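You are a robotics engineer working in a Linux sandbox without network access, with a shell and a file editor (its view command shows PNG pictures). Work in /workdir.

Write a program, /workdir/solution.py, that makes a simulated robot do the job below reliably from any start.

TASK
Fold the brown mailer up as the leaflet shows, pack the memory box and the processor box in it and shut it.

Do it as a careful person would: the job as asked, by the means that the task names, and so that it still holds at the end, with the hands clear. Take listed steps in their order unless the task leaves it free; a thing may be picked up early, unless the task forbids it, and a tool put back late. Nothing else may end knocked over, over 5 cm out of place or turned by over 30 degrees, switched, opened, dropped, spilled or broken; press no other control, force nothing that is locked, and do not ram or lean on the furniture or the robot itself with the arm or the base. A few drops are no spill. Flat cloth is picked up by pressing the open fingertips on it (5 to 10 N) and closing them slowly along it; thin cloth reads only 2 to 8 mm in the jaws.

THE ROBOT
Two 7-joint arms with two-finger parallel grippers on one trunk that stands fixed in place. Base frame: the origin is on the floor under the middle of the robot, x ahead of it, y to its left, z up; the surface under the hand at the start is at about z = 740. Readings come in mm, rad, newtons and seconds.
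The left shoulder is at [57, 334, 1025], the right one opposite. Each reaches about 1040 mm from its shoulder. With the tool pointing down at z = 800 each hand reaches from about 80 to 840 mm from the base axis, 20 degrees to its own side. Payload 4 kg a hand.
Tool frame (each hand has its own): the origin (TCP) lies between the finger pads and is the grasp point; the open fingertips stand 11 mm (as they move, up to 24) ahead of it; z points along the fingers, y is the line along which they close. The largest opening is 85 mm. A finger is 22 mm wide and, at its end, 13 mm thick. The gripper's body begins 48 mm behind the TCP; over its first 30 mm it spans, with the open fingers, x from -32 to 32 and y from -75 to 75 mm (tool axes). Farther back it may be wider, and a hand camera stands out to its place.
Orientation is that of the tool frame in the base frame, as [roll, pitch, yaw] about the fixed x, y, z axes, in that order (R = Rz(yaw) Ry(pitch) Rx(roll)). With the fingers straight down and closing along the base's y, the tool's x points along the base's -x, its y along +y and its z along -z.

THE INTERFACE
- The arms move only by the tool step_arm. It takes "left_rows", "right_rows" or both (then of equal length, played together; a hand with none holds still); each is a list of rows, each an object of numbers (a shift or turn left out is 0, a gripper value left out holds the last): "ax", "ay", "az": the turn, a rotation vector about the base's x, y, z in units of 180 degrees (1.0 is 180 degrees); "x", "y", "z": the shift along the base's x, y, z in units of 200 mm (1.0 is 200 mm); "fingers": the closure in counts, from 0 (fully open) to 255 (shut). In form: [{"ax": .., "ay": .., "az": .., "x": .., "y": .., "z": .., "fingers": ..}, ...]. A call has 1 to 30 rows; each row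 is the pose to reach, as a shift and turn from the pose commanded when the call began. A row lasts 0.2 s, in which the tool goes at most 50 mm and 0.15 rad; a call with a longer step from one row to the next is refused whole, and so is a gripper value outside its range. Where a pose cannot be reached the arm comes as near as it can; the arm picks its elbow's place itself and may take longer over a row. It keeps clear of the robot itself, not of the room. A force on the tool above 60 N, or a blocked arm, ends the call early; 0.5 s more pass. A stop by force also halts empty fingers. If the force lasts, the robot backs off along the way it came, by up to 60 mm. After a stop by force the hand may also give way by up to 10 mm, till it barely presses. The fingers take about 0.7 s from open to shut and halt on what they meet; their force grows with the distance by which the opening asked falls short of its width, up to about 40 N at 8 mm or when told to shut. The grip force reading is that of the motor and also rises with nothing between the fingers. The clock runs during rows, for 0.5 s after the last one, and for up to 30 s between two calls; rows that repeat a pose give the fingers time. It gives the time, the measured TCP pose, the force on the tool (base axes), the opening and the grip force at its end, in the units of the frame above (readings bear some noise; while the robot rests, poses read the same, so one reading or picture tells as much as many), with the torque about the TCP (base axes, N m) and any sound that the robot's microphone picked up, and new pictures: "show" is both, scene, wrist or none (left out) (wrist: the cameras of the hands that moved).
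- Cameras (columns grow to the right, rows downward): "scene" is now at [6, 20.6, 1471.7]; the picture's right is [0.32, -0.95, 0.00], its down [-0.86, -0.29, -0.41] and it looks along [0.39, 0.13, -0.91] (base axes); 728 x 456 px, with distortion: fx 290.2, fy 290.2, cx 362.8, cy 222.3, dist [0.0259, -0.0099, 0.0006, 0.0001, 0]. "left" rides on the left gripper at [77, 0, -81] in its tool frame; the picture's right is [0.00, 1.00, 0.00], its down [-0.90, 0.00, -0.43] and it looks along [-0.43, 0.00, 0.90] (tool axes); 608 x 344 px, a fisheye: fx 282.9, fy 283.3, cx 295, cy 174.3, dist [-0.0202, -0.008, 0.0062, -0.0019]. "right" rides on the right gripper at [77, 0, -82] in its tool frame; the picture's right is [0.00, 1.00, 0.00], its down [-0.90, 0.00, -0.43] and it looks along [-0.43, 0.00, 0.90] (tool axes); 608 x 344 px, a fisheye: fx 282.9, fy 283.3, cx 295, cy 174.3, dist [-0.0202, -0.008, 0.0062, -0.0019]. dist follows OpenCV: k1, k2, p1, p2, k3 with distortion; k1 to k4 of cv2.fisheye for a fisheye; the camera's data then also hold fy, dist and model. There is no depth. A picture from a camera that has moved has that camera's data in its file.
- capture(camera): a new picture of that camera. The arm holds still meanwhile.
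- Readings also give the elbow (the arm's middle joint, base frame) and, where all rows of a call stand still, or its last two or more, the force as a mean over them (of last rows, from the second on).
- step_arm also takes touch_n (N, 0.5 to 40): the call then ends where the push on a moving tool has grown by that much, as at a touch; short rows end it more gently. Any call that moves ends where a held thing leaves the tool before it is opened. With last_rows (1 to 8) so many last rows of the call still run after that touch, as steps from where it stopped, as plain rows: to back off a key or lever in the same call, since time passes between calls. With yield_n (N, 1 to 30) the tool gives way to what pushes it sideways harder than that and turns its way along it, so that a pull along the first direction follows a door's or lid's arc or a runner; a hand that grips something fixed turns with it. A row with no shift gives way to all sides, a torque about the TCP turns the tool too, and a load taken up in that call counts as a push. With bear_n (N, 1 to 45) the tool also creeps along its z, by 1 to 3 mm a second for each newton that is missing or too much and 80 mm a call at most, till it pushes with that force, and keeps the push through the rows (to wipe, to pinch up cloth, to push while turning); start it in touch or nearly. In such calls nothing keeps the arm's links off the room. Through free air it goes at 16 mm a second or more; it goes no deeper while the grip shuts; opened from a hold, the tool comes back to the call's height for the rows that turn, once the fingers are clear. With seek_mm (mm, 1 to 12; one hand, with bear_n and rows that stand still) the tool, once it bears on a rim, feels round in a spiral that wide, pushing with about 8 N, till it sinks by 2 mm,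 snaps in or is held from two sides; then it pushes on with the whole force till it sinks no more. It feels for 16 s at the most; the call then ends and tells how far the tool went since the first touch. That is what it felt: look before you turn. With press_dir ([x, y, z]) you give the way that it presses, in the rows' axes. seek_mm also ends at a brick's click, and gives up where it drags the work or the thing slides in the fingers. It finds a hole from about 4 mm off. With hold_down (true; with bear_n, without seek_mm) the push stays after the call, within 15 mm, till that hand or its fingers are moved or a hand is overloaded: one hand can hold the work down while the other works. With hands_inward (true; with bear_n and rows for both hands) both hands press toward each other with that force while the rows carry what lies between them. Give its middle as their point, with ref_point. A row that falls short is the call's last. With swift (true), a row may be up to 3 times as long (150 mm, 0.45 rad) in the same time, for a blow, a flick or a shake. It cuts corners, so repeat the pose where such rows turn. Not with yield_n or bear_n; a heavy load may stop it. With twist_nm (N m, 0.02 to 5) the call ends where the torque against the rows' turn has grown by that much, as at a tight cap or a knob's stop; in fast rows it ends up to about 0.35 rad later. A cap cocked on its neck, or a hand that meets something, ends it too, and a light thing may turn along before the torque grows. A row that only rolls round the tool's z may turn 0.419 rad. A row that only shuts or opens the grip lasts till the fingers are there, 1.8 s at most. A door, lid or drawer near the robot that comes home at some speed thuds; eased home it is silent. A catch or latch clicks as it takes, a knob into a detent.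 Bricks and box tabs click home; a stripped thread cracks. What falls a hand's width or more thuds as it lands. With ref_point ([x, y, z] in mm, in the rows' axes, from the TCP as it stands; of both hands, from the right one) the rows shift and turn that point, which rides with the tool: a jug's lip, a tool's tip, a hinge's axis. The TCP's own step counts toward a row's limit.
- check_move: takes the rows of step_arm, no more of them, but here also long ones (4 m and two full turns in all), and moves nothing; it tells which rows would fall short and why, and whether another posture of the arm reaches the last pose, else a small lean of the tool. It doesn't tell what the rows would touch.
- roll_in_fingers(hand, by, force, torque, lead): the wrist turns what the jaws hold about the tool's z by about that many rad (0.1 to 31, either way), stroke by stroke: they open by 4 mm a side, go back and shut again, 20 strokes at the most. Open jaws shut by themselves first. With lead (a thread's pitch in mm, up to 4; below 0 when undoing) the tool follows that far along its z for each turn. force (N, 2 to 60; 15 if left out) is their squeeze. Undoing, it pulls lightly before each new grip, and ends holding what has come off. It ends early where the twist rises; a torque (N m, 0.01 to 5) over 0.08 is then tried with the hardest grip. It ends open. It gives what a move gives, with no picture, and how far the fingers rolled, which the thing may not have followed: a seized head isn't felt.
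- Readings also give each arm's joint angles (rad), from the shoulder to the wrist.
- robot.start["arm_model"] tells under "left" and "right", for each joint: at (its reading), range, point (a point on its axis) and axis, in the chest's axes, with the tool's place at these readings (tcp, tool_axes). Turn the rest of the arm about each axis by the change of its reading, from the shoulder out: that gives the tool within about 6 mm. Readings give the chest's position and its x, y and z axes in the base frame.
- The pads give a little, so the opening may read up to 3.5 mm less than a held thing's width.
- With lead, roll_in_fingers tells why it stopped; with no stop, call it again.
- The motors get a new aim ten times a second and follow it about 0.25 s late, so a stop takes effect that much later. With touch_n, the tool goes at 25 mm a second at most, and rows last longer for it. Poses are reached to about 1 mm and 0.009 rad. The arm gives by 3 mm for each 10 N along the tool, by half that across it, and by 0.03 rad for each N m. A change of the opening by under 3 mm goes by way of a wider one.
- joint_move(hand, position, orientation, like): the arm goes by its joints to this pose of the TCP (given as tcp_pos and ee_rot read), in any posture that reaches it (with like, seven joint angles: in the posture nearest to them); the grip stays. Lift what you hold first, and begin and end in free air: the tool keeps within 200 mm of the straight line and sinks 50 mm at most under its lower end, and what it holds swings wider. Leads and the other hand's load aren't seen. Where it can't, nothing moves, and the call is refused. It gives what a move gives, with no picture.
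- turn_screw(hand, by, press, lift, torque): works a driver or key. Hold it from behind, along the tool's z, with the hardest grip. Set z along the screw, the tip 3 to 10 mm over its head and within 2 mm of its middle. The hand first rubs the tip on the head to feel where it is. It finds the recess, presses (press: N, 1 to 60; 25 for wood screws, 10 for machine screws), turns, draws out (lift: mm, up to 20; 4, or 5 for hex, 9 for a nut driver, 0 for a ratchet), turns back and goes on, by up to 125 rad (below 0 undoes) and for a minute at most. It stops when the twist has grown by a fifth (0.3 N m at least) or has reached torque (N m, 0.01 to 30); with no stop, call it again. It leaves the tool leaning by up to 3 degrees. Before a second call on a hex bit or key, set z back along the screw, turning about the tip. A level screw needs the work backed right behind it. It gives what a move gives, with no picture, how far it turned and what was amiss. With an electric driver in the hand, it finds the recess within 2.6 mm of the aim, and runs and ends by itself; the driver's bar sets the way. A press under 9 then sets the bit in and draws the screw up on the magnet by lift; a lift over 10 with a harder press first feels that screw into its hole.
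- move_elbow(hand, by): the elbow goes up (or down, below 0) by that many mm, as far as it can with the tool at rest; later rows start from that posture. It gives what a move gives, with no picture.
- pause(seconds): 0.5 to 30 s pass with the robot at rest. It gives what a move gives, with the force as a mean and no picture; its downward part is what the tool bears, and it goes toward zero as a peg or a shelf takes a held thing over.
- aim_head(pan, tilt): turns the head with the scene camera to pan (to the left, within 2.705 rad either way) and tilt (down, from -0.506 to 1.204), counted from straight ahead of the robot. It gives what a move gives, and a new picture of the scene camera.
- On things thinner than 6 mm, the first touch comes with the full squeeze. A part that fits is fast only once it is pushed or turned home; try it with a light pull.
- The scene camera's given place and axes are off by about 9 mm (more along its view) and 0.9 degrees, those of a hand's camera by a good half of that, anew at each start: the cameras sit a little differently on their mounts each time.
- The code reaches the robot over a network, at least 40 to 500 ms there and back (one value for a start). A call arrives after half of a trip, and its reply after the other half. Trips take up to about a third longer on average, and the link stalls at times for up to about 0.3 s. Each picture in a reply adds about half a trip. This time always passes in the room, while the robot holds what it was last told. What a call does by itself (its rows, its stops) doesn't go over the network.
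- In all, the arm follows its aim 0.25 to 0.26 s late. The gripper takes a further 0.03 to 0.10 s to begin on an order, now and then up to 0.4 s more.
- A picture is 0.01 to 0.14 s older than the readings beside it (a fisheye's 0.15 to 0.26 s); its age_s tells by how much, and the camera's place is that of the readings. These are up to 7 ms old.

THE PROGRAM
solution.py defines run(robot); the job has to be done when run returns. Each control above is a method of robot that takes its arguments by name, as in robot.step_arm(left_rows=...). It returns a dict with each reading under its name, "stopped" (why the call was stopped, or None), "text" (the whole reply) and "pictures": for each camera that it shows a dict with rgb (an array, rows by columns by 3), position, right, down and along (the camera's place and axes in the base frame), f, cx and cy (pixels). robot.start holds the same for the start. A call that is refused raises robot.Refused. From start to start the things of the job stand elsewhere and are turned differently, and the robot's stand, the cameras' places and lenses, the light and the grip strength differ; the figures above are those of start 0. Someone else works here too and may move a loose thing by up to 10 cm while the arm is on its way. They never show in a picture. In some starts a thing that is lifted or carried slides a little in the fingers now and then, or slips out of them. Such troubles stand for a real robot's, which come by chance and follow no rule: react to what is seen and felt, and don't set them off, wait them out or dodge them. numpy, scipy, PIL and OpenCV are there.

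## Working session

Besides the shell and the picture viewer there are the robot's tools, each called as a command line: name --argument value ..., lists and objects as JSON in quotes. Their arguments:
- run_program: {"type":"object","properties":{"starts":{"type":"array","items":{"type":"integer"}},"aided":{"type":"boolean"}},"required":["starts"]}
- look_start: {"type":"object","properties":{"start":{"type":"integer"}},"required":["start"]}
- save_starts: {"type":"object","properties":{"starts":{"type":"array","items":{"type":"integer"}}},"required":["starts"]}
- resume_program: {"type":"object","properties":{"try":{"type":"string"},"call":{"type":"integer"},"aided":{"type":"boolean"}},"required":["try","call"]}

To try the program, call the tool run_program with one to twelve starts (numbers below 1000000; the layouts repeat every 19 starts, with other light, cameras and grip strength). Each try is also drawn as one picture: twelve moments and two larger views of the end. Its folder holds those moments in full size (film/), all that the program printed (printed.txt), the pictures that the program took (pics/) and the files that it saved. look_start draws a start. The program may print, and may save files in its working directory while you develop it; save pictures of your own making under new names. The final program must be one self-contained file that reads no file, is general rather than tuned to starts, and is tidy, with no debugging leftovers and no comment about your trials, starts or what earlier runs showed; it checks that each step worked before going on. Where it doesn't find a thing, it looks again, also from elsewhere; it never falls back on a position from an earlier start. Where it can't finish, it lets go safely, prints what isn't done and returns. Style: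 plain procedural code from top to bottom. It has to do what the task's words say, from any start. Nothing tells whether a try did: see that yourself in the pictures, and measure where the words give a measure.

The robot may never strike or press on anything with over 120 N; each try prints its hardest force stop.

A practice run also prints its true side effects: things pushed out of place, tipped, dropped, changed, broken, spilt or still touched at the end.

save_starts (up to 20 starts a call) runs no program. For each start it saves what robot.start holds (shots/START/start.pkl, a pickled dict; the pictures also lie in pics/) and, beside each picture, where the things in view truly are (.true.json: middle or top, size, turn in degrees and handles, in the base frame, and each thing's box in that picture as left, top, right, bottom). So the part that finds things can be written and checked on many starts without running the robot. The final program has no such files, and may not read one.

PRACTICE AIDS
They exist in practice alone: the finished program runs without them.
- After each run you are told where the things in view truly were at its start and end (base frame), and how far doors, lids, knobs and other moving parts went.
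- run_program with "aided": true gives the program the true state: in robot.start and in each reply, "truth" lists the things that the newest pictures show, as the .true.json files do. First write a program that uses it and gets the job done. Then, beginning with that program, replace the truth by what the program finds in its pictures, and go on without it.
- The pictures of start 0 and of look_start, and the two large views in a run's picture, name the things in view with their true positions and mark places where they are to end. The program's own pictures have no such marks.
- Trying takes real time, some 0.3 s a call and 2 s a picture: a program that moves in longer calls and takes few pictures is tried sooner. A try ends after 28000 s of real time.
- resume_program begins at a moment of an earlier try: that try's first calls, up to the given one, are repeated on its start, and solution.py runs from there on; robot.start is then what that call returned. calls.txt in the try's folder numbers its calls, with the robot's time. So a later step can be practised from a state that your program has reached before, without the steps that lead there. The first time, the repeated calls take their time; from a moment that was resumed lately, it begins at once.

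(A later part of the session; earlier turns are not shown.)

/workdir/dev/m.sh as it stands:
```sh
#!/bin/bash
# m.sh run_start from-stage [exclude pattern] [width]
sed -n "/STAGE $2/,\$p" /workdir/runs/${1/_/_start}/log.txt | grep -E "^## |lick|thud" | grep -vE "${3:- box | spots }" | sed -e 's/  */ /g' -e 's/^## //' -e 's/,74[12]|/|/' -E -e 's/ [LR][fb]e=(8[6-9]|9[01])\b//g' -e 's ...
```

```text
truly, parts that move: brown mailer right back ear turns from 90 (shut) to 0 (open) degrees: 0 at the start, -1.2 to 142.9 on the way, 90 at the end; brown mailer right lid wing turns from 90 (shut) to 0 (open) degrees: 0 at the start, 0 to 0.1 on the way, 0.1 at the end; brown mailer right outer wall turns from 90 (shut) to 0 (open) degrees: -0 at the start, -0.2 to 90.5 on the way, 90.4 at the end; brown mailer right wall top turns from 90 (shut) to 0 (open) degrees: -0 at the start, -0.3 to 97.3 on the way, 97.2 at the end; brown mailer right inner wall turns from 90 (shut) to 0 (open) degrees: -0 at the start, -0 to 128.2 on the way, 83.2 at the end; brown mailer back wall turns from 90 (shut) to 0 (open) degrees: -0 at the start, -0 to 146.4 on the way, 85.3 at the end; brown mailer lid turns from 90 (shut) to 0 (open) degrees: -0 at the start, -0.1 to 21.4 on the way, 5.6 at the end; brown mailer right front ear turns from 90 (shut) to 0 (open) degrees: -0 at the start, -27.5 to 148.1 on the way, 90 at the end
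The mailer is folded, packed and shut.

start 21: the program ran to its end; ended at 634 s after 281 calls; force stops 0; side effects: mailer right roll is still touched; picture: runs/081_start21/film.png
truly, at the start (base frame, mm): brown mailer middle [535.0, -241.0, 741.0], turned -107.0 degrees; memory box middle [460.0, 62.0, 748.0], turned -97.0 degrees; brown mailer inside top [539.0, -242.0, 742.0], turned -107.0 degrees; processor box middle [625.0, -34.0, 750.0], turned -143.0 degrees; brown mailer right inner wall middle [483.0, -407.0, 741.0], turned to -0.0 degrees (shut 90.0, open 0.0); brown mailer right wall top middle [492.0, -379.0, 741.0], turned to -0.0 degrees (shut 90.0, open 0.0); brown mailer right outer wall middle [501.0, -350.0, 741.0], turned to -0.0 degrees (shut 90.0, open 0.0); brown mailer right back ear middle [577.0, -365.0, 741.0], turned to 0.0 degrees (shut 90.0, open 0.0); brown mailer right front ear middle [430.0, -319.0, 741.0], turned to -0.0 degrees (shut 90.0, open 0.0); brown mailer right lid wing middle [657.0, -382.0, 741.0], turned to 0.0 degrees (shut 90.0, open 0.0); key switch middle [545.0, 224.0, 756.0], turned -90.0 degrees; key switch middle [501.0, 224.0, 756.0], turned -90.0 degrees; key switch middle [589.0, 224.0, 756.0], turned -90.0 degrees; brown mailer back wall middle [610.0, -265.0, 741.0], turned to 0.0 degrees (shut 90.0, open 0.0); key switch middle [457.0, 224.0, 756.0], turned -90.0 degrees; switch holder middle [523.0, 245.0, 747.0], turned -90.0 degrees
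truly, at the end (base frame, mm): brown mailer middle [479.0, -128.0, 741.0], turned -93.0 degrees; memory box middle [690.0, 233.0, 748.0], turned -98.0 degrees; brown mailer inside top [483.0, -129.0, 742.0], turned -93.0 degrees; brown mailer right wall top middle [474.0, -211.0, 797.0], turned to 97.2 degrees (shut 90.0, open 0.0); brown mailer right inner wall middle [474.0, -209.0, 769.0], turned to 83.2 degrees (shut 90.0, open 0.0); brown mailer right outer wall middle [474.0, -214.0, 769.0], turned to 90.4 degrees (shut 90.0, open 0.0); brown mailer right front ear middle [446.0, -210.0, 767.0], turned to 90.0 degrees (shut 90.0, open 0.0); brown mailer right back ear middle [505.0, -214.0, 769.0], turned to 90.0 degrees (shut 90.0, open 0.0); brown mailer right lid wing middle [528.0, -230.0, 848.0], turned to 0.1 degrees (shut 90.0, open 0.0); brown mailer front wall middle [429.0, -125.0, 769.0], turned to 91.3 degrees (shut 90.0, open 0.0); brown mailer left lid wing middle [540.0, -34.0, 848.0], turned to -1.2 degrees (shut 90.0, open 0.0); brown mailer back wall middle [532.0, -132.0, 769.0], turned to 85.4 degrees (shut 90.0, open 0.0); brown mailer lid middle [534.0, -132.0, 847.0], turned to 5.6 degrees (shut 90.0, open 0.0); brown mailer left wall top middle [484.0, -45.0, 797.0], turned to 95.6 degrees (shut 90.0, open 0.0); brown mailer left outer wall middle [484.0, -43.0, 769.0], turned to 89.5 degrees (shut 90.0, open 0.0); brown mailer left inner wall middle [484.0, -48.0, 769.0], turned to 83.6 degrees (shut 90.0, open 0.0)
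truly, parts that move: brown mailer right inner wall turns from 90 (shut) to 0 (open) degrees: -0 at the start, -0 to 128.2 on the way, 83.2 at the end; brown mailer right wall top turns from 90 (shut) to 0 (open) degrees: -0 at the start, -0.2 to 97.3 on the way, 97.2 at the end; brown mailer right outer wall turns from 90 (shut) to 0 (open) degrees: -0 at the start, -0.2 to 90.5 on the way, 90.4 at the end; brown mailer right back ear turns from 90 (shut) to 0 (open) degrees: 0 at the start, -7.2 to 145.2 on the way, 90 at the end; brown mailer right front ear turns from 90 (shut) to 0 (open) degrees: -0 at the start, -25.4 to 149.1 on the way, 90 at the end; brown mailer right lid wing turns from 90 (shut) to 0 (open) degrees: 0 at the start, 0 to 0.1 on the way, 0.1 at the end; brown mailer back wall turns from 90 (shut) to 0 (open) degrees: 0 at the start, 0 to 148.8 on the way, 85.4 at the end; brown mailer lid turns from 90 (shut) to 0 (open) degrees: -0 at the start, -0 to 20.7 on the way, 5.6 at the end
The mailer is folded, packed and shut.

start 42: the program ran to its end; ended at 510 s after 246 calls; force stops 0; side effects: mailer right roll is still touched; picture: runs/081_start42/film.png
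truly, at the start (base frame, mm): brown mailer middle [385.0, -75.0, 741.0], turned -95.0 degrees; memory box middle [566.0, 289.0, 748.0], turned 109.0 degrees; brown mailer inside top [389.0, -75.0, 742.0], turned -95.0 degrees; processor box middle [592.0, 172.0, 748.0], turned -65.0 degrees; brown mailer right lid wing middle [534.0, -186.0, 741.0], turned to 0.0 degrees (shut 90.0, open 0.0); brown mailer right back ear middle [453.0, -187.0, 741.0], turned to 0.0 degrees (shut 90.0, open 0.0); brown mailer left inner wall middle [400.0, 98.0, 741.0], turned to -0.0 degrees (shut 90.0, open 0.0); key switch middle [495.0, 424.0, 756.0], turned -90.0 degrees; key switch middle [451.0, 424.0, 756.0], turned -90.0 degrees; key switch middle [539.0, 424.0, 756.0], turned -90.0 degrees; key switch middle [407.0, 424.0, 756.0], turned -90.0 degrees; brown mailer left wall top middle [397.0, 69.0, 741.0], turned to -0.0 degrees (shut 90.0, open 0.0); brown mailer lid middle [541.0, -88.0, 741.0], turned to -0.0 degrees (shut 90.0, open 0.0); brown mailer back wall middle [464.0, -82.0, 741.0], turned to -0.0 degrees (shut 90.0, open 0.0); brown mailer right outer wall middle [376.0, -189.0, 741.0], turned to -0.0 degrees (shut 90.0, open 0.0); brown mailer right wall top middle [373.0, -219.0, 741.0], turned to -0.0 degrees (shut 90.0, open 0.0)
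truly, at the end (base frame, mm): brown mailer middle [442.0, -125.0, 741.0], turned -92.0 degrees; memory box middle [566.0, 289.0, 748.0], turned 109.0 degrees; brown mailer inside top [446.0, -125.0, 742.0], turned -92.0 degrees; processor box middle [592.0, 172.0, 748.0], turned -65.0 degrees; brown mailer right wall top middle [439.0, -208.0, 797.0], turned to 97.2 degrees (shut 90.0, open 0.0); brown mailer right outer wall middle [439.0, -211.0, 769.0], turned to 90.4 degrees (shut 90.0, open 0.0); brown mailer right inner wall middle [439.0, -206.0, 769.0], turned to 83.2 degrees (shut 90.0, open 0.0); brown mailer right front ear middle [411.0, -208.0, 767.0], turned to 90.0 degrees (shut 90.0, open 0.0); brown mailer right back ear middle [468.0, -210.0, 768.0], turned to 90.0 degrees (shut 90.0, open 0.0); brown mailer right lid wing middle [486.0, -225.0, 848.0], turned to 0.1 degrees (shut 90.0, open 0.0); brown mailer left lid wing middle [495.0, -29.0, 848.0], turned to -1.3 degrees (shut 90.0, open 0.0); brown mailer front wall middle [392.0, -123.0, 769.0], turned to 91.3 degrees (shut 90.0, open 0.0); brown mailer lid middle [490.0, -127.0, 847.0], turned to 5.2 degrees (shut 90.0, open 0.0); brown mailer back wall middle [494.0, -127.0, 769.0], turned to 89.0 degrees (shut 90.0, open 0.0); brown mailer left wall top middle [445.0, -42.0, 797.0], turned to 95.6 degrees (shut 90.0, open 0.0); brown mailer left outer wall middle [446.0, -39.0, 769.0], turned to 89.5 degrees (shut 90.0, open 0.0)
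truly, parts that move: brown mailer right lid wing turns from 90 (shut) to 0 (open) degrees: 0 at the start, 0 to 0.1 on the way, 0.1 at the end; brown mailer right back ear turns from 90 (shut) to 0 (open) degrees: 0 at the start, -6.6 to 147.5 on the way, 90 at the end; brown mailer left inner wall turns from 90 (shut) to 0 (open) degrees: -0 at the start, -0 to 136.8 on the way, 83.6 at the end; brown mailer left wall top turns from 90 (shut) to 0 (open) degrees: -0 at the start, -0.2 to 97 on the way, 95.6 at the end; brown mailer lid turns from 90 (shut) to 0 (open) degrees: -0 at the start, -0.1 to 22 on the way, 5.2 at the end; brown mailer back wall turns from 90 (shut) to 0 (open) degrees: -0 at the start, -0 to 148.6 on the way, 89 at the end; brown mailer right outer wall turns from 90 (shut) to 0 (open) degrees: -0 at the start, -0.2 to 90.5 on the way, 90.4 at the end; brown mailer right wall top turns from 90 (shut) to 0 (open) degrees: -0 at the start, -0.2 to 97.2 on the way, 97.2 at the end
The mailer is folded, packed and shut.

start 46: the program ran to its end; ended at 639 s after 292 calls; force stops 0; side effects: mailer right roll is still touched; picture: runs/081_start46/film.png
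truly, at the start (base frame, mm): brown mailer middle [446.0, -120.0, 741.0], turned -99.0 degrees; memory box middle [403.0, 151.0, 748.0], turned -76.0 degrees; brown mailer inside top [450.0, -121.0, 742.0], turned -99.0 degrees; processor box middle [508.0, 126.0, 748.0], turned -171.0 degrees; brown mailer right wall top middle [423.0, -263.0, 741.0], turned to -0.0 degrees (shut 90.0, open 0.0); brown mailer right inner wall middle [419.0, -292.0, 741.0], turned to -0.0 degrees (shut 90.0, open 0.0); brown mailer right back ear middle [506.0, -237.0, 741.0], turned to 0.0 degrees (shut 90.0, open 0.0); brown mailer right outer wall middle [428.0, -233.0, 741.0], turned to -0.0 degrees (shut 90.0, open 0.0); brown mailer right lid wing middle [587.0, -242.0, 741.0], turned to 0.0 degrees (shut 90.0, open 0.0); key switch middle [445.0, 324.0, 756.0], turned -90.0 degrees; key switch middle [401.0, 324.0, 756.0], turned -90.0 degrees; brown mailer right front ear middle [353.0, -212.0, 741.0], turned to -0.0 degrees (shut 90.0, open 0.0); key switch middle [489.0, 324.0, 756.0], turned -90.0 degrees; key switch middle [357.0, 324.0, 756.0], turned -90.0 degrees; brown mailer back wall middle [524.0, -133.0, 741.0], turned to -0.0 degrees (shut 90.0, open 0.0); brown mailer left inner wall middle [474.0, 51.0, 741.0], turned to -0.0 degrees (shut 90.0, open 0.0)
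truly, at the end (base frame, mm): brown mailer middle [413.0, -128.0, 741.0], turned -94.0 degrees; memory box middle [400.0, 180.0, 748.0], turned -76.0 degrees; brown mailer inside top [417.0, -128.0, 742.0], turned -94.0 degrees; processor box middle [605.0, 204.0, 748.0], turned -171.0 degrees; brown mailer right wall top middle [406.0, -211.0, 797.0], turned to 97.1 degrees (shut 90.0, open 0.0); brown mailer right outer wall middle [406.0, -213.0, 769.0], turned to 90.4 degrees (shut 90.0, open 0.0); brown mailer right inner wall middle [406.0, -209.0, 769.0], turned to 83.3 degrees (shut 90.0, open 0.0); brown mailer right front ear middle [378.0, -209.0, 767.0], turned to 90.0 degrees (shut 90.0, open 0.0); brown mailer right back ear middle [435.0, -213.0, 767.0], turned to 90.0 degrees (shut 90.0, open 0.0); brown mailer right lid wing middle [450.0, -229.0, 848.0], turned to 0.0 degrees (shut 90.0, open 0.0); brown mailer left lid wing middle [466.0, -34.0, 848.0], turned to -1.3 degrees (shut 90.0, open 0.0); brown mailer front wall middle [362.0, -124.0, 769.0], turned to 90.5 degrees (shut 90.0, open 0.0); brown mailer lid middle [458.0, -131.0, 847.0], turned to 5.4 degrees (shut 90.0, open 0.0); brown mailer back wall middle [463.0, -132.0, 769.0], turned to 90.5 degrees (shut 90.0, open 0.0); brown mailer left wall top middle [419.0, -44.0, 797.0], turned to 95.5 degrees (shut 90.0, open 0.0); brown mailer left outer wall middle [419.0, -42.0, 769.0], turned to 89.5 degrees (shut 90.0, open 0.0)
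truly, parts that move: brown mailer right wall top turns from 90 (shut) to 0 (open) degrees: -0 at the start, -0.2 to 97.1 on the way, 97.1 at the end; brown mailer right inner wall turns from 90 (shut) to 0 (open) degrees: -0 at the start, -0 to 128.5 on the way, 83.3 at the end; brown mailer right back ear turns from 90 (shut) to 0 (open) degrees: 0 at the start, -1.2 to 145.5 on the way, 90 at the end; brown mailer right outer wall turns from 90 (shut) to 0 (open) degrees: -0 at the start, -0.2 to 90.6 on the way, 90.4 at the end; brown mailer right lid wing turns from 90 (shut) to 0 (open) degrees: 0 at the start, 0 to 0.1 on the way, 0 at the end; brown mailer right front ear turns from 90 (shut) to 0 (open) degrees: -0 at the start, -27.4 to 146.7 on the way, 90 at the end; brown mailer back wall turns from 90 (shut) to 0 (open) degrees: -0 at the start, -0 to 147.4 on the way, 90.5 at the end; brown mailer left inner wall turns from 90 (shut) to 0 (open) degrees: -0 at the start, -0 to 137.4 on the way, 83.6 at the end
The mailer is folded, packed and shut.

start 4: the program ran to its end; ended at 543 s after 294 calls; force stops 0; side effects: mailer right roll is still touched; picture: runs/081_start4/film.png
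truly, at the start (base frame, mm): brown mailer middle [385.0, -75.0, 741.0], turned -95.0 degrees; memory box middle [566.0, 289.0, 748.0], turned 109.0 degrees; brown mailer inside top [389.0, -75.0, 742.0], turned -95.0 degrees; processor box middle [592.0, 172.0, 748.0], turned -65.0 degrees; key switch middle [451.0, 424.0, 756.0], turned -90.0 degrees; key switch middle [495.0, 424.0, 756.0], turned -90.0 degrees; key switch middle [407.0, 424.0, 756.0], turned -90.0 degrees; key switch middle [539.0, 424.0, 756.0], turned -90.0 degrees; switch holder middle [473.0, 445.0, 747.0], turned -90.0 degrees; key switch middle [451.0, 466.0, 756.0], turned -90.0 degrees; key switch middle [495.0, 466.0, 756.0], turned -90.0 degrees; key switch middle [407.0, 466.0, 756.0], turned -90.0 degrees; key switch middle [539.0, 466.0, 756.0], turned -90.0 degrees; brown mailer back wall middle [464.0, -82.0, 741.0], turned to -0.0 degrees (shut 90.0, open 0.0); brown mailer right back ear middle [453.0, -187.0, 741.0], turned to 0.0 degrees (shut 90.0, open 0.0); brown mailer lid middle [541.0, -88.0, 741.0], turned to -0.0 degrees (shut 90.0, open 0.0)
truly, at the end (base frame, mm): brown mailer middle [441.0, -130.0, 741.0], turned -92.0 degrees; memory box middle [566.0, 289.0, 748.0], turned 109.0 degrees; brown mailer inside top [445.0, -130.0, 742.0], turned -92.0 degrees; processor box middle [592.0, 172.0, 748.0], turned -65.0 degrees; brown mailer right wall top middle [438.0, -213.0, 797.0], turned to 97.2 degrees (shut 90.0, open 0.0); brown mailer right inner wall middle [438.0, -211.0, 769.0], turned to 83.2 degrees (shut 90.0, open 0.0); brown mailer right outer wall middle [438.0, -215.0, 769.0], turned to 90.4 degrees (shut 90.0, open 0.0); brown mailer right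 front ear middle [407.0, -212.0, 769.0], turned to 90.0 degrees (shut 90.0, open 0.0); brown mailer right back ear middle [466.0, -214.0, 767.0], turned to 90.0 degrees (shut 90.0, open 0.0); brown mailer right lid wing middle [481.0, -230.0, 848.0], turned to 0.1 degrees (shut 90.0, open 0.0); brown mailer left lid wing middle [490.0, -33.0, 848.0], turned to -1.4 degrees (shut 90.0, open 0.0); brown mailer front wall middle [388.0, -128.0, 769.0], turned to 86.1 degrees (shut 90.0, open 0.0); brown mailer lid middle [486.0, -132.0, 847.0], turned to 5.5 degrees (shut 90.0, open 0.0); brown mailer back wall middle [492.0, -132.0, 769.0], turned to 91.0 degrees (shut 90.0, open 0.0); brown mailer left wall top middle [445.0, -46.0, 797.0], turned to 95.4 degrees (shut 90.0, open 0.0); brown mailer left outer wall middle [445.0, -44.0, 769.0], turned to 89.5 degrees (shut 90.0, open 0.0)
truly, parts that move: brown mailer back wall turns from 90 (shut) to 0 (open) degrees: -0 at the start, -0 to 147.7 on the way, 91 at the end; brown mailer right back ear turns from 90 (shut) to 0 (open) degrees: 0 at the start, -1.2 to 145.9 on the way, 90 at the end; brown mailer lid turns from 90 (shut) to 0 (open) degrees: -0 at the start, -0 to 21.7 on the way, 5.5 at the end; brown mailer right inner wall turns from 90 (shut) to 0 (open) degrees: -0 at the start, -0 to 128 on the way, 83.2 at the end; brown mailer right wall top turns from 90 (shut) to 0 (open) degrees: -0 at the start, -0.3 to 97.2 on the way, 97.2 at the end; brown mailer front wall turns from 90 (shut) to 0 (open) degrees: -0 at the start, -0 to 152.1 on the way, 86.1 at the end; brown mailer right outer wall turns from 90 (shut) to 0 (open) degrees: -0 at the start, -0.3 to 90.5 on the way, 90.4 at the end; brown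 mailer left outer wall turns from 90 (shut) to 0 (open) degrees: -0 at the start, -1.7 to 90.6 on the way, 89.5 at the end
The mailer is folded, packed and shut.

start 8: the program ran to its end; ended at 645 s after 355 calls; force stops 0; side effects: mailer right roll is still touched; picture: runs/081_start8/film.png
truly, at the start (base frame, mm): brown mailer middle [446.0, -120.0, 741.0], turned -99.0 degrees; memory box middle [403.0, 151.0, 748.0], turned -76.0 degrees; brown mailer inside top [450.0, -121.0, 742.0], turned -99.0 degrees; processor box middle [508.0, 126.0, 748.0], turned -171.0 degrees; brown mailer right back ear middle [506.0, -237.0, 741.0], turned to 0.0 degrees (shut 90.0, open 0.0); brown mailer right outer wall middle [428.0, -233.0, 741.0], turned to -0.0 degrees (shut 90.0, open 0.0); brown mailer back wall middle [524.0, -133.0, 741.0], turned to -0.0 degrees (shut 90.0, open 0.0); brown mailer right lid wing middle [587.0, -242.0, 741.0], turned to 0.0 degrees (shut 90.0, open 0.0); brown mailer right wall top middle [423.0, -263.0, 741.0], turned to -0.0 degrees (shut 90.0, open 0.0); brown mailer lid middle [601.0, -145.0, 741.0], turned to -0.0 degrees (shut 90.0, open 0.0); brown mailer right inner wall middle [419.0, -292.0, 741.0], turned to -0.0 degrees (shut 90.0, open 0.0); brown mailer right front ear middle [353.0, -212.0, 741.0], turned to -0.0 degrees (shut 90.0, open 0.0); key switch middle [489.0, 324.0, 756.0], turned -90.0 degrees; key switch middle [445.0, 324.0, 756.0], turned -90.0 degrees; brown mailer front wall middle [369.0, -108.0, 741.0], turned to 0.0 degrees (shut 90.0, open 0.0); brown mailer tuck flap middle [675.0, -157.0, 741.0], turned to -0.0 degrees (shut 90.0, open 0.0)
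truly, at the end (base frame, mm): brown mailer middle [412.0, -131.0, 741.0], turned -94.0 degrees; memory box middle [401.0, 179.0, 748.0], turned -76.0 degrees; brown mailer inside top [416.0, -131.0, 742.0], turned -94.0 degrees; processor box middle [563.0, 161.0, 748.0], turned -172.0 degrees; brown mailer right wall top middle [406.0, -213.0, 797.0], turned to 97.2 degrees (shut 90.0, open 0.0); brown mailer right inner wall middle [406.0, -212.0, 769.0], turned to 83.2 degrees (shut 90.0, open 0.0); brown mailer right outer wall middle [406.0, -216.0, 769.0], turned to 90.4 degrees (shut 90.0, open 0.0); brown mailer right front ear middle [377.0, -212.0, 767.0], turned to 90.0 degrees (shut 90.0, open 0.0); brown mailer right back ear middle [436.0, -216.0, 768.0], turned to 90.0 degrees (shut 90.0, open 0.0); brown mailer right lid wing middle [456.0, -232.0, 848.0], turned to 0.1 degrees (shut 90.0, open 0.0); brown mailer front wall middle [361.0, -127.0, 769.0], turned to 90.3 degrees (shut 90.0, open 0.0); brown mailer left lid wing middle [471.0, -37.0, 848.0], turned to -1.2 degrees (shut 90.0, open 0.0); brown mailer lid middle [463.0, -135.0, 847.0], turned to 6.2 degrees (shut 90.0, open 0.0); brown mailer back wall middle [464.0, -135.0, 769.0], turned to 86.9 degrees (shut 90.0, open 0.0); brown mailer left wall top middle [418.0, -47.0, 797.0], turned to 95.5 degrees (shut 90.0, open 0.0); brown mailer left outer wall middle [418.0, -45.0, 769.0], turned to 89.5 degrees (shut 90.0, open 0.0)
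truly, parts that move: brown mailer right back ear turns from 90 (shut) to 0 (open) degrees: 0 at the start, -1.2 to 144.7 on the way, 90 at the end; brown mailer right outer wall turns from 90 (shut) to 0 (open) degrees: -0 at the start, -0.2 to 90.5 on the way, 90.4 at the end; brown mailer back wall turns from 90 (shut) to 0 (open) degrees: -0 at the start, -0 to 147.4 on the way, 86.9 at the end; brown mailer right lid wing turns from 90 (shut) to 0 (open) degrees: 0 at the start, 0 to 0.2 on the way, 0.1 at the end; brown mailer right wall top turns from 90 (shut) to 0 (open) degrees: -0 at the start, -0.2 to 97.3 on the way, 97.2 at the end; brown mailer lid turns from 90 (shut) to 0 (open) degrees: -0 at the start, -0.1 to 23.3 on the way, 6.2 at the end; brown mailer right inner wall turns from 90 (shut) to 0 (open) degrees: -0 at the start, -0 to 128.3 on the way, 83.2 at the end; brown mailer right front ear turns from 90 (shut) to 0 (open) degrees: -0 at the start, -24.3 to 149.3 on the way, 90 at the end
The mailer is folded, packed and shut.

start 0: the program ran to its end; ended at 643 s after 344 calls; force stops 0; side effects: none; picture: runs/081_start0/film.png
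truly, at the start (base frame, mm): brown mailer middle [383.0, -87.0, 741.0], turned -55.0 degrees; memory box middle [308.0, 270.0, 748.0], turned -96.0 degrees; brown mailer inside top [386.0, -84.0, 742.0], turned -55.0 degrees; processor box middle [418.0, 173.0, 748.0], turned 90.0 degrees; brown mailer right back ear middle [507.0, -128.0, 741.0], turned to 0.0 degrees (shut 90.0, open 0.0); brown mailer right wall top middle [466.0, -204.0, 741.0], turned to -0.0 degrees (shut 90.0, open 0.0); brown mailer right inner wall middle [483.0, -228.0, 741.0], turned to -0.0 degrees (shut 90.0, open 0.0); brown mailer right outer wall middle [448.0, -180.0, 741.0], turned to -0.0 degrees (shut 90.0, open 0.0); brown mailer right lid wing middle [568.0, -75.0, 741.0], turned to 0.0 degrees (shut 90.0, open 0.0); brown mailer right front ear middle [380.0, -217.0, 741.0], turned to -0.0 degrees (shut 90.0, open 0.0); brown mailer back wall middle [447.0, -41.0, 741.0], turned to -0.0 degrees (shut 90.0, open 0.0); brown mailer lid middle [511.0, 4.0, 741.0], turned to -0.0 degrees (shut 90.0, open 0.0); brown mailer front wall middle [318.0, -132.0, 741.0], turned to 0.0 degrees (shut 90.0, open 0.0); key switch middle [439.0, 424.0, 756.0], turned -90.0 degrees; rubber stamp middle [635.0, 265.0, 779.0], turned -100.0 degrees; key switch middle [395.0, 424.0, 756.0], turned -90.0 degrees
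truly, at the end (base frame, mm): brown mailer middle [419.0, -142.0, 741.0], turned -93.0 degrees; memory box middle [308.0, 270.0, 748.0], turned -96.0 degrees; brown mailer inside top [423.0, -142.0, 742.0], turned -93.0 degrees; processor box middle [418.0, 173.0, 748.0], turned 90.0 degrees; brown mailer right lid wing middle [474.0, -244.0, 847.0], turned to 0.0 degrees (shut 90.0, open 0.0); brown mailer tuck flap middle [491.0, -147.0, 919.0], turned to -22.2 degrees (shut 90.0, open 0.0); brown mailer lid middle [480.0, -146.0, 846.0], turned to 7.5 degrees (shut 90.0, open 0.0); brown mailer left lid wing middle [486.0, -48.0, 847.0], turned to 0.1 degrees (shut 90.0, open 0.0); brown mailer right inner wall middle [410.0, -290.0, 793.0], turned to 28.4 degrees (shut 90.0, open 0.0); brown mailer right front ear middle [380.0, -228.0, 770.0], turned to 78.8 degrees (shut 90.0, open 0.0); brown mailer right back ear middle [447.0, -229.0, 771.0], turned to 86.8 degrees (shut 90.0, open 0.0); brown mailer right wall top middle [410.0, -281.0, 765.0], turned to 23.0 degrees (shut 90.0, open 0.0); brown mailer right outer wall middle [412.0, -254.0, 752.0], turned to 23.2 degrees (shut 90.0, open 0.0); brown mailer left inner wall middle [429.0, 31.0, 743.0], turned to 0.7 degrees (shut 90.0, open 0.0); brown mailer front wall middle [364.0, -139.0, 768.0], turned to 81.7 degrees (shut 90.0, open 0.0); brown mailer left front ear middle [391.0, -56.0, 770.0], turned to 86.5 degrees (shut 90.0, open 0.0)
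truly, parts that move: brown mailer right back ear turns from 90 (shut) to 0 (open) degrees: 0 at the start, -1.3 to 146.1 on the way, 86.8 at the end; brown mailer right wall top turns from 90 (shut) to 0 (open) degrees: -0 at the start, -0.2 to 54.3 on the way, 23 at the end; brown mailer right inner wall turns from 90 (shut) to 0 (open) degrees: -0 at the start, -7.5 to 128.5 on the way, 28.4 at the end; brown mailer right outer wall turns from 90 (shut) to 0 (open) degrees: -0 at the start, -0.2 to 90.5 on the way, 23.2 at the end; brown mailer right lid wing turns from 90 (shut) to 0 (open) degrees: 0 at the start, 0 to 0.1 on the way, 0 at the end; brown mailer right front ear turns from 90 (shut) to 0 (open) degrees: -0 at the start, -23.1 to 149.3 on the way, 78.8 at the end; brown mailer back wall turns from 90 (shut) to 0 (open) degrees: -0 at the start, -0 to 147.3 on the way, 80.9 at the end; brown mailer lid turns from 90 (shut) to 0 (open) degrees: -0 at the start, -0 to 22.9 on the way, 7.5 at the end
Stopped: the right side wall slipped from under the finger. Not done: the side walls.

start 1: the program ran to its end; ended at 684 s after 339 calls; force stops 0; side effects: none; picture: runs/081_start1/film.png
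truly, at the start (base frame, mm): brown mailer middle [359.0, -205.0, 741.0], turned -64.0 degrees; memory box middle [288.0, 150.0, 748.0], turned -11.0 degrees; brown mailer inside top [363.0, -203.0, 742.0], turned -64.0 degrees; processor box middle [358.0, 28.0, 748.0], turned -179.0 degrees; rubber stamp middle [635.0, 115.0, 779.0], turned -100.0 degrees; key switch middle [439.0, 274.0, 756.0], turned -90.0 degrees; key switch middle [395.0, 274.0, 756.0], turned -90.0 degrees; brown mailer left lid wing middle [458.0, -47.0, 741.0], turned to 0.0 degrees (shut 90.0, open 0.0); brown mailer right wall top middle [423.0, -335.0, 741.0], turned to -0.0 degrees (shut 90.0, open 0.0); key switch middle [439.0, 316.0, 756.0], turned -90.0 degrees; brown mailer right outer wall middle [409.0, -308.0, 741.0], turned to -0.0 degrees (shut 90.0, open 0.0); brown mailer right inner wall middle [436.0, -361.0, 741.0], turned to -0.0 degrees (shut 90.0, open 0.0); brown mailer right back ear middle [475.0, -266.0, 741.0], turned to 0.0 degrees (shut 90.0, open 0.0); key switch middle [351.0, 274.0, 756.0], turned -90.0 degrees; key switch middle [395.0, 316.0, 756.0], turned -90.0 degrees; brown mailer right front ear middle [336.0, -334.0, 741.0], turned to -0.0 degrees (shut 90.0, open 0.0)
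truly, at the end (base frame, mm): brown mailer middle [413.0, -141.0, 741.0], turned -91.0 degrees; memory box middle [288.0, 150.0, 748.0], turned -11.0 degrees; brown mailer inside top [417.0, -142.0, 742.0], turned -91.0 degrees; processor box middle [535.0, 149.0, 748.0], turned -179.0 degrees; brown mailer right lid wing middle [472.0, -241.0, 847.0], turned to 0.1 degrees (shut 90.0, open 0.0); brown mailer tuck flap middle [486.0, -143.0, 919.0], turned to -19.8 degrees (shut 90.0, open 0.0); brown mailer lid middle [474.0, -143.0, 846.0], turned to 6.0 degrees (shut 90.0, open 0.0); brown mailer right inner wall middle [410.0, -278.0, 804.0], turned to 30.0 degrees (shut 90.0, open 0.0); brown mailer left lid wing middle [477.0, -45.0, 847.0], turned to 0.1 degrees (shut 90.0, open 0.0); brown mailer right front ear middle [377.0, -228.0, 771.0], turned to 79.8 degrees (shut 90.0, open 0.0); brown mailer right back ear middle [444.0, -227.0, 770.0], turned to 87.3 degrees (shut 90.0, open 0.0); brown mailer right wall top middle [410.0, -275.0, 774.0], turned to 22.0 degrees (shut 90.0, open 0.0); brown mailer right outer wall middle [411.0, -251.0, 757.0], turned to 34.0 degrees (shut 90.0, open 0.0); brown mailer front wall middle [358.0, -140.0, 768.0], turned to 80.2 degrees (shut 90.0, open 0.0); brown mailer left inner wall middle [418.0, 32.0, 742.0], turned to 0.8 degrees (shut 90.0, open 0.0); brown mailer left front ear middle [382.0, -56.0, 771.0], turned to 87.0 degrees (shut 90.0, open 0.0)
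truly, parts that move: brown mailer left lid wing turns from 90 (shut) to 0 (open) degrees: 0 at the start, 0 to 0.1 on the way, 0.1 at the end; brown mailer right wall top turns from 90 (shut) to 0 (open) degrees: -0 at the start, -0.7 to 51.4 on the way, 22 at the end; brown mailer right outer wall turns from 90 (shut) to 0 (open) degrees: -0 at the start, -0.2 to 90.5 on the way, 34 at the end; brown mailer right inner wall turns from 90 (shut) to 0 (open) degrees: -0 at the start, -7.4 to 128 on the way, 30 at the end; brown mailer right back ear turns from 90 (shut) to 0 (open) degrees: 0 at the start, -1.2 to 147.2 on the way, 87.3 at the end; brown mailer right front ear turns from 90 (shut) to 0 (open) degrees: -0 at the start, -27.6 to 147 on the way, 79.8 at the end; brown mailer back wall turns from 90 (shut) to 0 (open) degrees: -0 at the start, -0 to 147.4 on the way, 81.9 at the end; brown mailer front wall turns from 90 (shut) to 0 (open) degrees: 0 at the start, 0 to 152.3 on the way, 80.2 at the end
Stopped: the right side wall slipped from under the finger. Not done: the side walls.

start 32: the program ran to its end; ended at 768 s after 365 calls; force stops 1, the hardest at 60 N; side effects: none; picture: runs/081_start32/film.png
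truly, at the start (base frame, mm): brown mailer middle [407.0, -89.0, 741.0], turned -58.0 degrees; memory box middle [374.0, 217.0, 748.0], turned -75.0 degrees; brown mailer inside top [410.0, -87.0, 742.0], turned -58.0 degrees; processor box middle [492.0, 137.0, 750.0], turned 166.0 degrees; rubber stamp middle [635.0, 265.0, 779.0], turned -100.0 degrees; brown mailer right inner wall middle [499.0, -236.0, 741.0], turned to -0.0 degrees (shut 90.0, open 0.0); brown mailer right wall top middle [484.0, -211.0, 741.0], turned to -0.0 degrees (shut 90.0, open 0.0); key switch middle [439.0, 424.0, 756.0], turned -90.0 degrees; brown mailer right outer wall middle [467.0, -185.0, 741.0], turned to -0.0 degrees (shut 90.0, open 0.0); brown mailer left lid wing middle [488.0, 78.0, 741.0], turned to -0.0 degrees (shut 90.0, open 0.0); key switch middle [395.0, 424.0, 756.0], turned -90.0 degrees; brown mailer right back ear middle [528.0, -137.0, 741.0], turned to 0.0 degrees (shut 90.0, open 0.0); brown mailer right front ear middle [398.0, -220.0, 741.0], turned to -0.0 degrees (shut 90.0, open 0.0); key switch middle [351.0, 424.0, 756.0], turned -90.0 degrees; key switch middle [439.0, 466.0, 756.0], turned -90.0 degrees; key switch middle [395.0, 466.0, 756.0], turned -90.0 degrees
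truly, at the end (base frame, mm): brown mailer middle [414.0, -140.0, 741.0], turned -90.0 degrees; memory box middle [374.0, 217.0, 748.0], turned -75.0 degrees; brown mailer inside top [418.0, -140.0, 742.0], turned -90.0 degrees; processor box middle [504.0, 196.0, 748.0], turned 169.0 degrees; brown mailer right lid wing middle [476.0, -238.0, 847.0], turned to 0.0 degrees (shut 90.0, open 0.0); brown mailer tuck flap middle [488.0, -140.0, 919.0], turned to -21.2 degrees (shut 90.0, open 0.0); brown mailer lid middle [476.0, -140.0, 846.0], turned to 6.4 degrees (shut 90.0, open 0.0); brown mailer left lid wing middle [476.0, -42.0, 847.0], turned to 0.1 degrees (shut 90.0, open 0.0); brown mailer right inner wall middle [414.0, -286.0, 795.0], turned to 25.6 degrees (shut 90.0, open 0.0); brown mailer right front ear middle [380.0, -227.0, 771.0], turned to 79.6 degrees (shut 90.0, open 0.0); brown mailer right back ear middle [447.0, -224.0, 770.0], turned to 86.8 degrees (shut 90.0, open 0.0); brown mailer right wall top middle [414.0, -278.0, 767.0], turned to 24.6 degrees (shut 90.0, open 0.0); brown mailer right outer wall middle [414.0, -251.0, 753.0], turned to 25.3 degrees (shut 90.0, open 0.0); brown mailer front wall middle [358.0, -140.0, 768.0], turned to 80.2 degrees (shut 90.0, open 0.0); brown mailer left inner wall middle [415.0, 34.0, 742.0], turned to 0.7 degrees (shut 90.0, open 0.0); brown mailer left front ear middle [381.0, -54.0, 771.0], turned to 83.2 degrees (shut 90.0, open 0.0)
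truly, parts that move: brown mailer right inner wall turns from 90 (shut) to 0 (open) degrees: -0 at the start, -10 to 128.2 on the way, 25.6 at the end; brown mailer right wall top turns from 90 (shut) to 0 (open) degrees: -0 at the start, -0.3 to 55.1 on the way, 24.6 at the end; brown mailer right outer wall turns from 90 (shut) to 0 (open) degrees: -0 at the start, -0.2 to 90.5 on the way, 25.3 at the end; brown mailer left lid wing turns from 90 (shut) to 0 (open) degrees: -0 at the start, -0 to 0.1 on the way, 0.1 at the end; brown mailer right back ear turns from 90 (shut) to 0 (open) degrees: 0 at the start, -5.2 to 146.9 on the way, 86.8 at the end; brown mailer right front ear turns from 90 (shut) to 0 (open) degrees: -0 at the start, -27.6 to 148 on the way, 79.6 at the end; brown mailer back wall turns from 90 (shut) to 0 (open) degrees: -0 at the start, -0 to 148.1 on the way, 81 at the end; brown mailer front wall turns from 90 (shut) to 0 (open) degrees: -0 at the start, -0 to 152.3 on the way, 80.2 at the end
Stopped: the right side wall slipped from under the finger. Not done: the side walls.

start 51: the program ran to its end; ended at 773 s after 386 calls; force stops 0; side effects: none; picture: runs/081_start51/film.png
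truly, at the start (base frame, mm): brown mailer middle [407.0, -89.0, 741.0], turned -58.0 degrees; memory box middle [374.0, 217.0, 748.0], turned -75.0 degrees; brown mailer inside top [410.0, -87.0, 742.0], turned -58.0 degrees; processor box middle [492.0, 137.0, 750.0], turned 166.0 degrees; brown mailer right wall top middle [484.0, -211.0, 741.0], turned to -0.0 degrees (shut 90.0, open 0.0); brown mailer right inner wall middle [499.0, -236.0, 741.0], turned to -0.0 degrees (shut 90.0, open 0.0); brown mailer right outer wall middle [467.0, -185.0, 741.0], turned to -0.0 degrees (shut 90.0, open 0.0); brown mailer right back ear middle [528.0, -137.0, 741.0], turned to 0.0 degrees (shut 90.0, open 0.0); brown mailer right front ear middle [398.0, -220.0, 741.0], turned to -0.0 degrees (shut 90.0, open 0.0); rubber stamp middle [635.0, 265.0, 779.0], turned -100.0 degrees; brown mailer right lid wing middle [593.0, -88.0, 741.0], turned to 0.0 degrees (shut 90.0, open 0.0); brown mailer back wall middle [473.0, -47.0, 741.0], turned to -0.0 degrees (shut 90.0, open 0.0); brown mailer left lid wing middle [488.0, 78.0, 741.0], turned to -0.0 degrees (shut 90.0, open 0.0); brown mailer front wall middle [340.0, -131.0, 741.0], turned to -0.0 degrees (shut 90.0, open 0.0); brown mailer lid middle [539.0, -5.0, 741.0], turned to -0.0 degrees (shut 90.0, open 0.0); key switch middle [439.0, 424.0, 756.0], turned -90.0 degrees
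truly, at the end (base frame, mm): brown mailer middle [406.0, -150.0, 741.0], turned -93.0 degrees; memory box middle [374.0, 217.0, 748.0], turned -75.0 degrees; brown mailer inside top [410.0, -151.0, 742.0], turned -93.0 degrees; processor box middle [496.0, 236.0, 748.0], turned 165.0 degrees; brown mailer right lid wing middle [461.0, -252.0, 848.0], turned to 0.1 degrees (shut 90.0, open 0.0); brown mailer tuck flap middle [476.0, -154.0, 919.0], turned to -19.1 degrees (shut 90.0, open 0.0); brown mailer lid middle [466.0, -154.0, 846.0], turned to 6.2 degrees (shut 90.0, open 0.0); brown mailer left lid wing middle [471.0, -56.0, 848.0], turned to 0.1 degrees (shut 90.0, open 0.0); brown mailer right inner wall middle [398.0, -299.0, 792.0], turned to 27.4 degrees (shut 90.0, open 0.0); brown mailer right front ear middle [368.0, -237.0, 770.0], turned to 78.0 degrees (shut 90.0, open 0.0); brown mailer right back ear middle [434.0, -237.0, 770.0], turned to 86.4 degrees (shut 90.0, open 0.0); brown mailer right wall top middle [399.0, -290.0, 764.0], turned to 23.9 degrees (shut 90.0, open 0.0); brown mailer left inner wall middle [415.0, 23.0, 744.0], turned to 0.6 degrees (shut 90.0, open 0.0); brown mailer front wall middle [351.0, -148.0, 768.0], turned to 81.7 degrees (shut 90.0, open 0.0); brown mailer right outer wall middle [400.0, -262.0, 752.0], turned to 22.5 degrees (shut 90.0, open 0.0); brown mailer left front ear middle [377.0, -65.0, 770.0], turned to 88.3 degrees (shut 90.0, open 0.0)
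truly, parts that move: brown mailer right wall top turns from 90 (shut) to 0 (open) degrees: -0 at the start, -0.3 to 57 on the way, 23.9 at the end; brown mailer right inner wall turns from 90 (shut) to 0 (open) degrees: -0 at the start, -8.6 to 128.7 on the way, 27.4 at the end; brown mailer right outer wall turns from 90 (shut) to 0 (open) degrees: -0 at the start, -0.2 to 90.5 on the way, 22.5 at the end; brown mailer right back ear turns from 90 (shut) to 0 (open) degrees: 0 at the start, -5.3 to 146.4 on the way, 86.4 at the end; brown mailer right front ear turns from 90 (shut) to 0 (open) degrees: -0 at the start, -27.5 to 148.5 on the way, 78 at the end; brown mailer right lid wing turns from 90 (shut) to 0 (open) degrees: 0 at the start, 0 to 0.2 on the way, 0.1 at the end; brown mailer back wall turns from 90 (shut) to 0 (open) degrees: -0 at the start, -0 to 148.1 on the way, 82.1 at the end; brown mailer left lid wing turns from 90 (shut) to 0 (open) degrees: -0 at the start, -0 to 0.2 on the way, 0.1 at the end
Stopped: the right side wall slipped from under the finger. Not done: the side walls.
```

```bash
cd /workdir; for s in 25 11 19 21 42 46 4 8; do echo "=== $s"; bash dev/m.sh 081_$s 2 'arc|SEEN|raised|ear over|stood|top held|heard|STAGE' 150 | sed -E 's/\([0-9,|-]+\) //; s/Lid=[0-9]+ //; s/L[fb]e=[0-9]+ //g'; done
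```

```text
=== 25
[242] laid L[-3.2 -3. 29.9] F=79 B=79 Rwt=10 Riw=85
[250] pushed 73.5 1.5 L[-5.5 -4.4 33.7] R[-5.8 0.2 -0.1] F=80 B=80 Rwt=54 Riw=126
[255] ledge L[-4. -4.6 34. ] R[-5.1 -1.7 12. ] F=81 B=81 Rwt=55 Riw=124
[259] squared L[0.8 0.1 4.4] R[-2.3 -0.5 7.5] F=88 Rwt=87 Riw=94
[261] pressed True L[-0.5 0.2 3.8] R[-3. -0.9 12.8] F=88 Rwt=89 Riw=92
[302] laid R[ 2.4 1.2 34. ] Low=78 Lwt=10 Liw=94
[304] TROUBLE the left inner wall did not go down L[ 2.1 -0.7 4. ] R[ 1.9 1. 34. ] F=89 Low=77 Lwt=7 Liw=109
[320] laid R[ 3.8 3.3 35.2] Low=88 Liw=92
[324] pushed 72.0 1.5 L[ 4.1 -1.4 0.6] R[ 3.8 2.6 35.8] F=89 Lwt=50 Liw=128
[330] pressed True L[ 2. -2.7 10.1] R[ 2.6 4.1 35. ] F=89 Lwt=89 Liw=91
=== 11
[204] laid L[-4.5 -3.3 27.8] F=81 B=79 Rwt=9 Riw=87
[211] pushed 72.0 1.5 L[-5.2 -3.4 34.4] R[-5.9 0.2 0. ] F=82 B=80 Rwt=53 Riw=127
[216] ledge L[-4.3 -2.7 34.7] R[-3.8 -1.9 13.1] F=82 B=81 Rwt=60 Riw=119
[220] squared L[-1.1 1.3 9.6] R[-3.2 -0.6 9. ] F=87 Rwt=88 Riw=92
[221] pressed True L[-1.1 1.3 9.6] R[-3.2 -0.6 9. ] F=87 Rwt=88 Riw=92
[262] laid R[ 4.5 0.6 35.7] Lwt=9 Liw=89
[267] pushed 73.5 1.5 L[4.3 0.9 0.3] R[ 2.8 -0. 35.3] Lwt=49 Liw=129
[272] pressed True L[ 2. -1. 9.2] R[ 1.5 0.1 34.6] F=87 Lwt=89 Liw=92
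=== 19
[183] laid L[-3.3 -3.8 29.8] F=82 B=79 Rwt=12
[190] pushed 72.0 1.5 L[-5.8 -3.4 33.8] R[-5.6 -0.1 -0.2] F=82 B=80 Rwt=53 Riw=126
[195] ledge L[-4.7 -4.1 33.5] R[-4.5 -4.3 14.7] F=82 B=81 Rwt=58 Riw=122
[199] squared L[-1.2 -1.1 8.3] R[-3.3 -1.4 9.1] F=84 Rwt=90 Riw=90
[200] pressed True L[-1.2 -1.1 8.3] R[-3.3 -1.4 9.1] F=84 Rwt=90 Riw=90
[241] laid R[ 2.1 -0.7 35.2] Lwt=13
[246] pushed 73.5 1.5 L[ 4.7 -0.7 -0.8] R[ 0.2 1.2 33.9] F=85 Lwt=52 Liw=127
[252] pressed True L[ 0.7 -2.4 10.6] R[-0.1 0.2 33.4] F=85 Lwt=91 Liw=90
=== 21
[204] laid L[-5. -3.3 30.7] F=80 B=80 Rwt=10 Riw=86
[211] pushed 72.0 1.5 L[-5.5 -6.8 35.2] R[-6.1 0.1 0.6] F=81 B=81 Rwt=53 Riw=126
[216] ledge L[-5.2 -6.9 34.8] R[-2.1 -2.7 13. ] F=81 B=81 Rwt=59 Riw=121
[220] squared L[-0.4 -0.6 7.7] R[-2.7 -1. 8. ] F=91 Rwt=87 Riw=93
[222] pressed True L[ 0.7 -0.5 7.4] R[-3.7 -0.4 13.5] F=91 Rwt=89 Riw=92
[263] laid R[ 1. 0.1 34.7] Lwt=10 Liw=87
[267] pushed 72.0 1.5 L[ 4.4 -0. 0.4] R[ 0.7 -0.1 35.1] F=91 Lwt=51 Liw=128
[273] pressed True L[ 1.9 -2.8 9.3] R[ 0.2 0.6 34.6] F=91 Lwt=90 Liw=91
=== 42
[171] laid L[-2.8 -3.1 28.2] F=81 B=80 Rwt=12 Riw=85
[178] pushed 72.0 1.5 L[-4.9 -5.7 36. ] R[-6.1 0.2 0.2] F=82 B=81 Rwt=53 Riw=126
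[182] ledge L[-5.2 -4.7 34.3] R[-4.9 -2.7 10.6] F=82 B=81 Rwt=56 Riw=124
[186] squared L[-0.9 0.1 5.9] R[-2.9 -0.5 7.3] F=91 Rwt=81 Riw=100
[188] pressed True L[-0.3 0.3 6.4] R[-2. -1. 11.2] F=91 Rwt=88 Riw=92
[229] laid R[ 1.9 -0.7 33.8] Lwt=10 Liw=86
[233] pushed 72.0 1.5 L[4.6 1.1 0.1] R[ 2.5 -0.5 34.6] F=91 Lwt=47 Liw=130
[238] pressed True L[ 1.1 -0.1 8. ] R[ 0.7 0.3 33.1] F=91 Lwt=88 Liw=91
=== 46
[217] laid L[-4.5 -4. 29.4] F=79 B=79 Rwt=10 Riw=85
[224] pushed 72.0 1.5 L[-4.6 -4.7 33.9] R[-7.3 1.3 -0.5] F=80 B=80 Rwt=50 Riw=128
[228] ledge L[-3.2 -3.7 33.7] R[-5.5 -1.1 10.2] F=81 B=81 Rwt=54 Riw=125
[232] squared L[-0.4 -0.3 6.9] R[-0.8 -0.3 6. ] F=91 Rwt=84 Riw=96
[234] pressed True L[-1.1 -0.6 7.5] R[-2. -0.5 10.1] F=91 Rwt=89 Riw=92
[275] laid R[ 2.4 1.3 35.5] Lwt=12
[279] pushed 72.0 1.5 L[ 4.6 0.7 -0.1] R[ 1.8 1.1 35.3] F=90 Lwt=46 Liw=130
[284] pressed True L[ 1.6 -1.5 9. ] R[ 1.6 0.3 35.5] F=90 Lwt=89 Liw=90
=== 4
[170] laid L[-4.8 -4. 29.2] F=80 B=80 Rwt=10 Riw=86
[177] pushed 72.0 -2 L[-4.2 -4.8 34.5] R[-8. 1.3 -0.1] F=81 B=80 Rwt=51 Riw=127
[181] ledge L[-4.4 -4.1 34.7] R[-7.4 -1.8 10.7] F=81 B=81 Rwt=54 Riw=124
[185] squared L[-1.2 -0.1 8. ] R[-3.8 -0.1 7.8] F=85 Rwt=73 Riw=106
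[188] pressed False L[-1.2 0.8 6.4] R[-2.1 -2.1 17. ] F=85 Rwt=74 Riw=105
[192] slid False L[-5.4 -5.3 35.7] R[-3.3 -2. 16.6] F=84 Rwt=74 Riw=105
[194] slid False L[-5.3 -6. 35.5] R[-7. -2.2 15.7] F=84 Rwt=74 Riw=104
[196] slid False L[-5.1 -5.6 35.4] R[-7.3 -2.9 15. ] F=84 Rwt=74 Riw=104
[198] slid False L[-5.3 -4.8 35.5] R[-10.2 -2.2 15.2] F=84 Rwt=74 Riw=104
[200] slid False L[-4.8 -4.2 35.2] R[-14. -3. 14.4] F=84 Rwt=74 Riw=104
[205] pushed 75.0 1.5 L[-6.5 -5.6 36.1] R[-6.2 -0.3 0. ] F=84 Rwt=65 Riw=115
[211] ledge L[-4.9 -3.8 35.5] R[-3.1 -1.9 12.4] F=84 Rwt=89 Riw=91
[212] pressed True L[-4.9 -3.8 35.5] R[-3.1 -1.9 12.4] F=84 Rwt=89 Riw=91
[254] laid R[ 2.1 0.4 34.1] Low=85 Lwt=10 Liw=91
[258] pushed 72.0 -2 L[6. 0.8 0.1] R[ 1.2 0. 33.6] Lwt=49 Liw=129
[266] pressed False L[-0.9 -5. 20.4] R[ 1.5 1.2 33.7] F=86 Lwt=74 Liw=104
[268] slid False L[ 0.3 -4.9 22. ] R[ 1.1 0.9 33.3] F=86 Lwt=74 Liw=104
[270] slid False L[ 2.8 -4.9 19.7] R[ 1.5 1.3 34.4] F=86 Lwt=74 Liw=104
[272] slid False L[ 3.3 -4. 20.1] R[ 1.2 1.1 34.1] F=86 Lwt=74 Liw=104
[274] slid False L[ 7.1 -3.4 19. ] R[-0.1 1. 33.7] F=86 Lwt=74 Liw=104
[276] slid False L[ 7. -3. 18.8] R[-0.1 2.1 33.5] F=86 Lwt=74 Liw=104
[280] pushed 73.5 1.5 L[ 4.7 0.9 -0.3] R[ 0.3 0.6 34.4] Lwt=65 Liw=115
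[286] pressed True L[ 2. -1.7 10.2] R[ 0.9 1.4 34.7] F=86 Lwt=88 Liw=92
=== 8
[228] laid L[-4.9 -5. 30.5] F=81 B=79 Rwt=11 Riw=86
[235] pushed 72.0 -2 L[-4.9 -5. 35.5] R[-5.7 -0.3 0.6] F=81 B=80 Rwt=51 Riw=127
[240] ledge L[-5.7 -5.8 34.5] R[-5.1 -0.5 13.7] F=81 B=80 Rwt=54 Riw=124
[244] squared L[-2. -1.2 7.3] R[-4.3 0.5 9.8] F=82 Rwt=74 Riw=104
[247] pressed False L[-1. -1.3 8.3] R[-2.7 -3.3 22.9] F=82 Rwt=74 Riw=104
[251] slid False L[-5.7 -5.6 34.5] R[-4.7 -2.1 19.6] F=82 B=82 Rwt=74 Riw=104
[253] slid False L[-6.4 -4.4 34.7] R[-7.8 -2.3 20.3] F=82 B=82 Rwt=74 Riw=104
[255] slid False L[-4.8 -4.4 35.1] R[-10.7 -2.7 20.4] F=82 B=82 Rwt=74 Riw=104
[257] slid False L[-5.1 -4.9 34.5] R[-12.7 -2.4 19.2] F=82 B=82 Rwt=74 Riw=104
[259] slid False L[-4.8 -5.2 35.6] R[-16.2 -3.1 21.5] F=82 B=82 Rwt=74 Riw=104
[264] pushed 75.0 1.5 L[-4.6 -4.2 34.3] R[-6.4 0.8 -0.4] F=82 Rwt=68 Riw=113
[269] ledge L[-3.6 -4.1 33.3] R[-4.8 -1.3 11. ] F=82 B=82 Rwt=77 Riw=104
[273] squared L[-1.4 0.3 7.1] R[-2.5 -0.2 8.6] F=90 Rwt=88 Riw=92
[274] pressed True L[-1.4 0.3 7.1] R[-2.5 -0.2 8.6] F=90 Rwt=88 Riw=92
[315] laid R[ 1. 0.9 35.1] Lwt=12
[319] pushed 72.0 -2 L[ 5. -0.7 0.8] R[ 1.3 -0.1 34.6] F=90 Lwt=49 Liw=128
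[327] pressed False L[ 0.3 -2.6 20.3] R[ 0.7 2. 34.1] F=90 Lwt=74 Liw=104
[329] slid False L[ 0.8 -4.1 19.2] R[ 0.7 1.4 34.4] F=90 Lwt=74 Liw=104
[331] slid False L[ 3.5 -2.8 19.8] R[ 0.6 1.5 34.9] F=90 Lwt=74 Liw=104
[333] slid False L[ 4.9 -3. 20.5] R[ 0.8 1.8 35. ] F=90 Lwt=74 Liw=104
[335] slid False L[ 7. -2.1 19.4] R[ 0.8 1.9 33.9] F=90 Lwt=74 Liw=104
[337] slid False L[ 7.2 -2.7 18.5] R[ 0.4 1.2 34.6] F=90 Lwt=74 Liw=104
[341] pushed 73.5 1.5 L[5.6 1.1 0.4] R[ 0.3 1. 35.1] F=90 Lwt=65 Liw=115
[347] pressed True L[ 2.6 -1.2 8.8] R[ 0.8 0.4 33.8] F=90 Lwt=90 Liw=91
```

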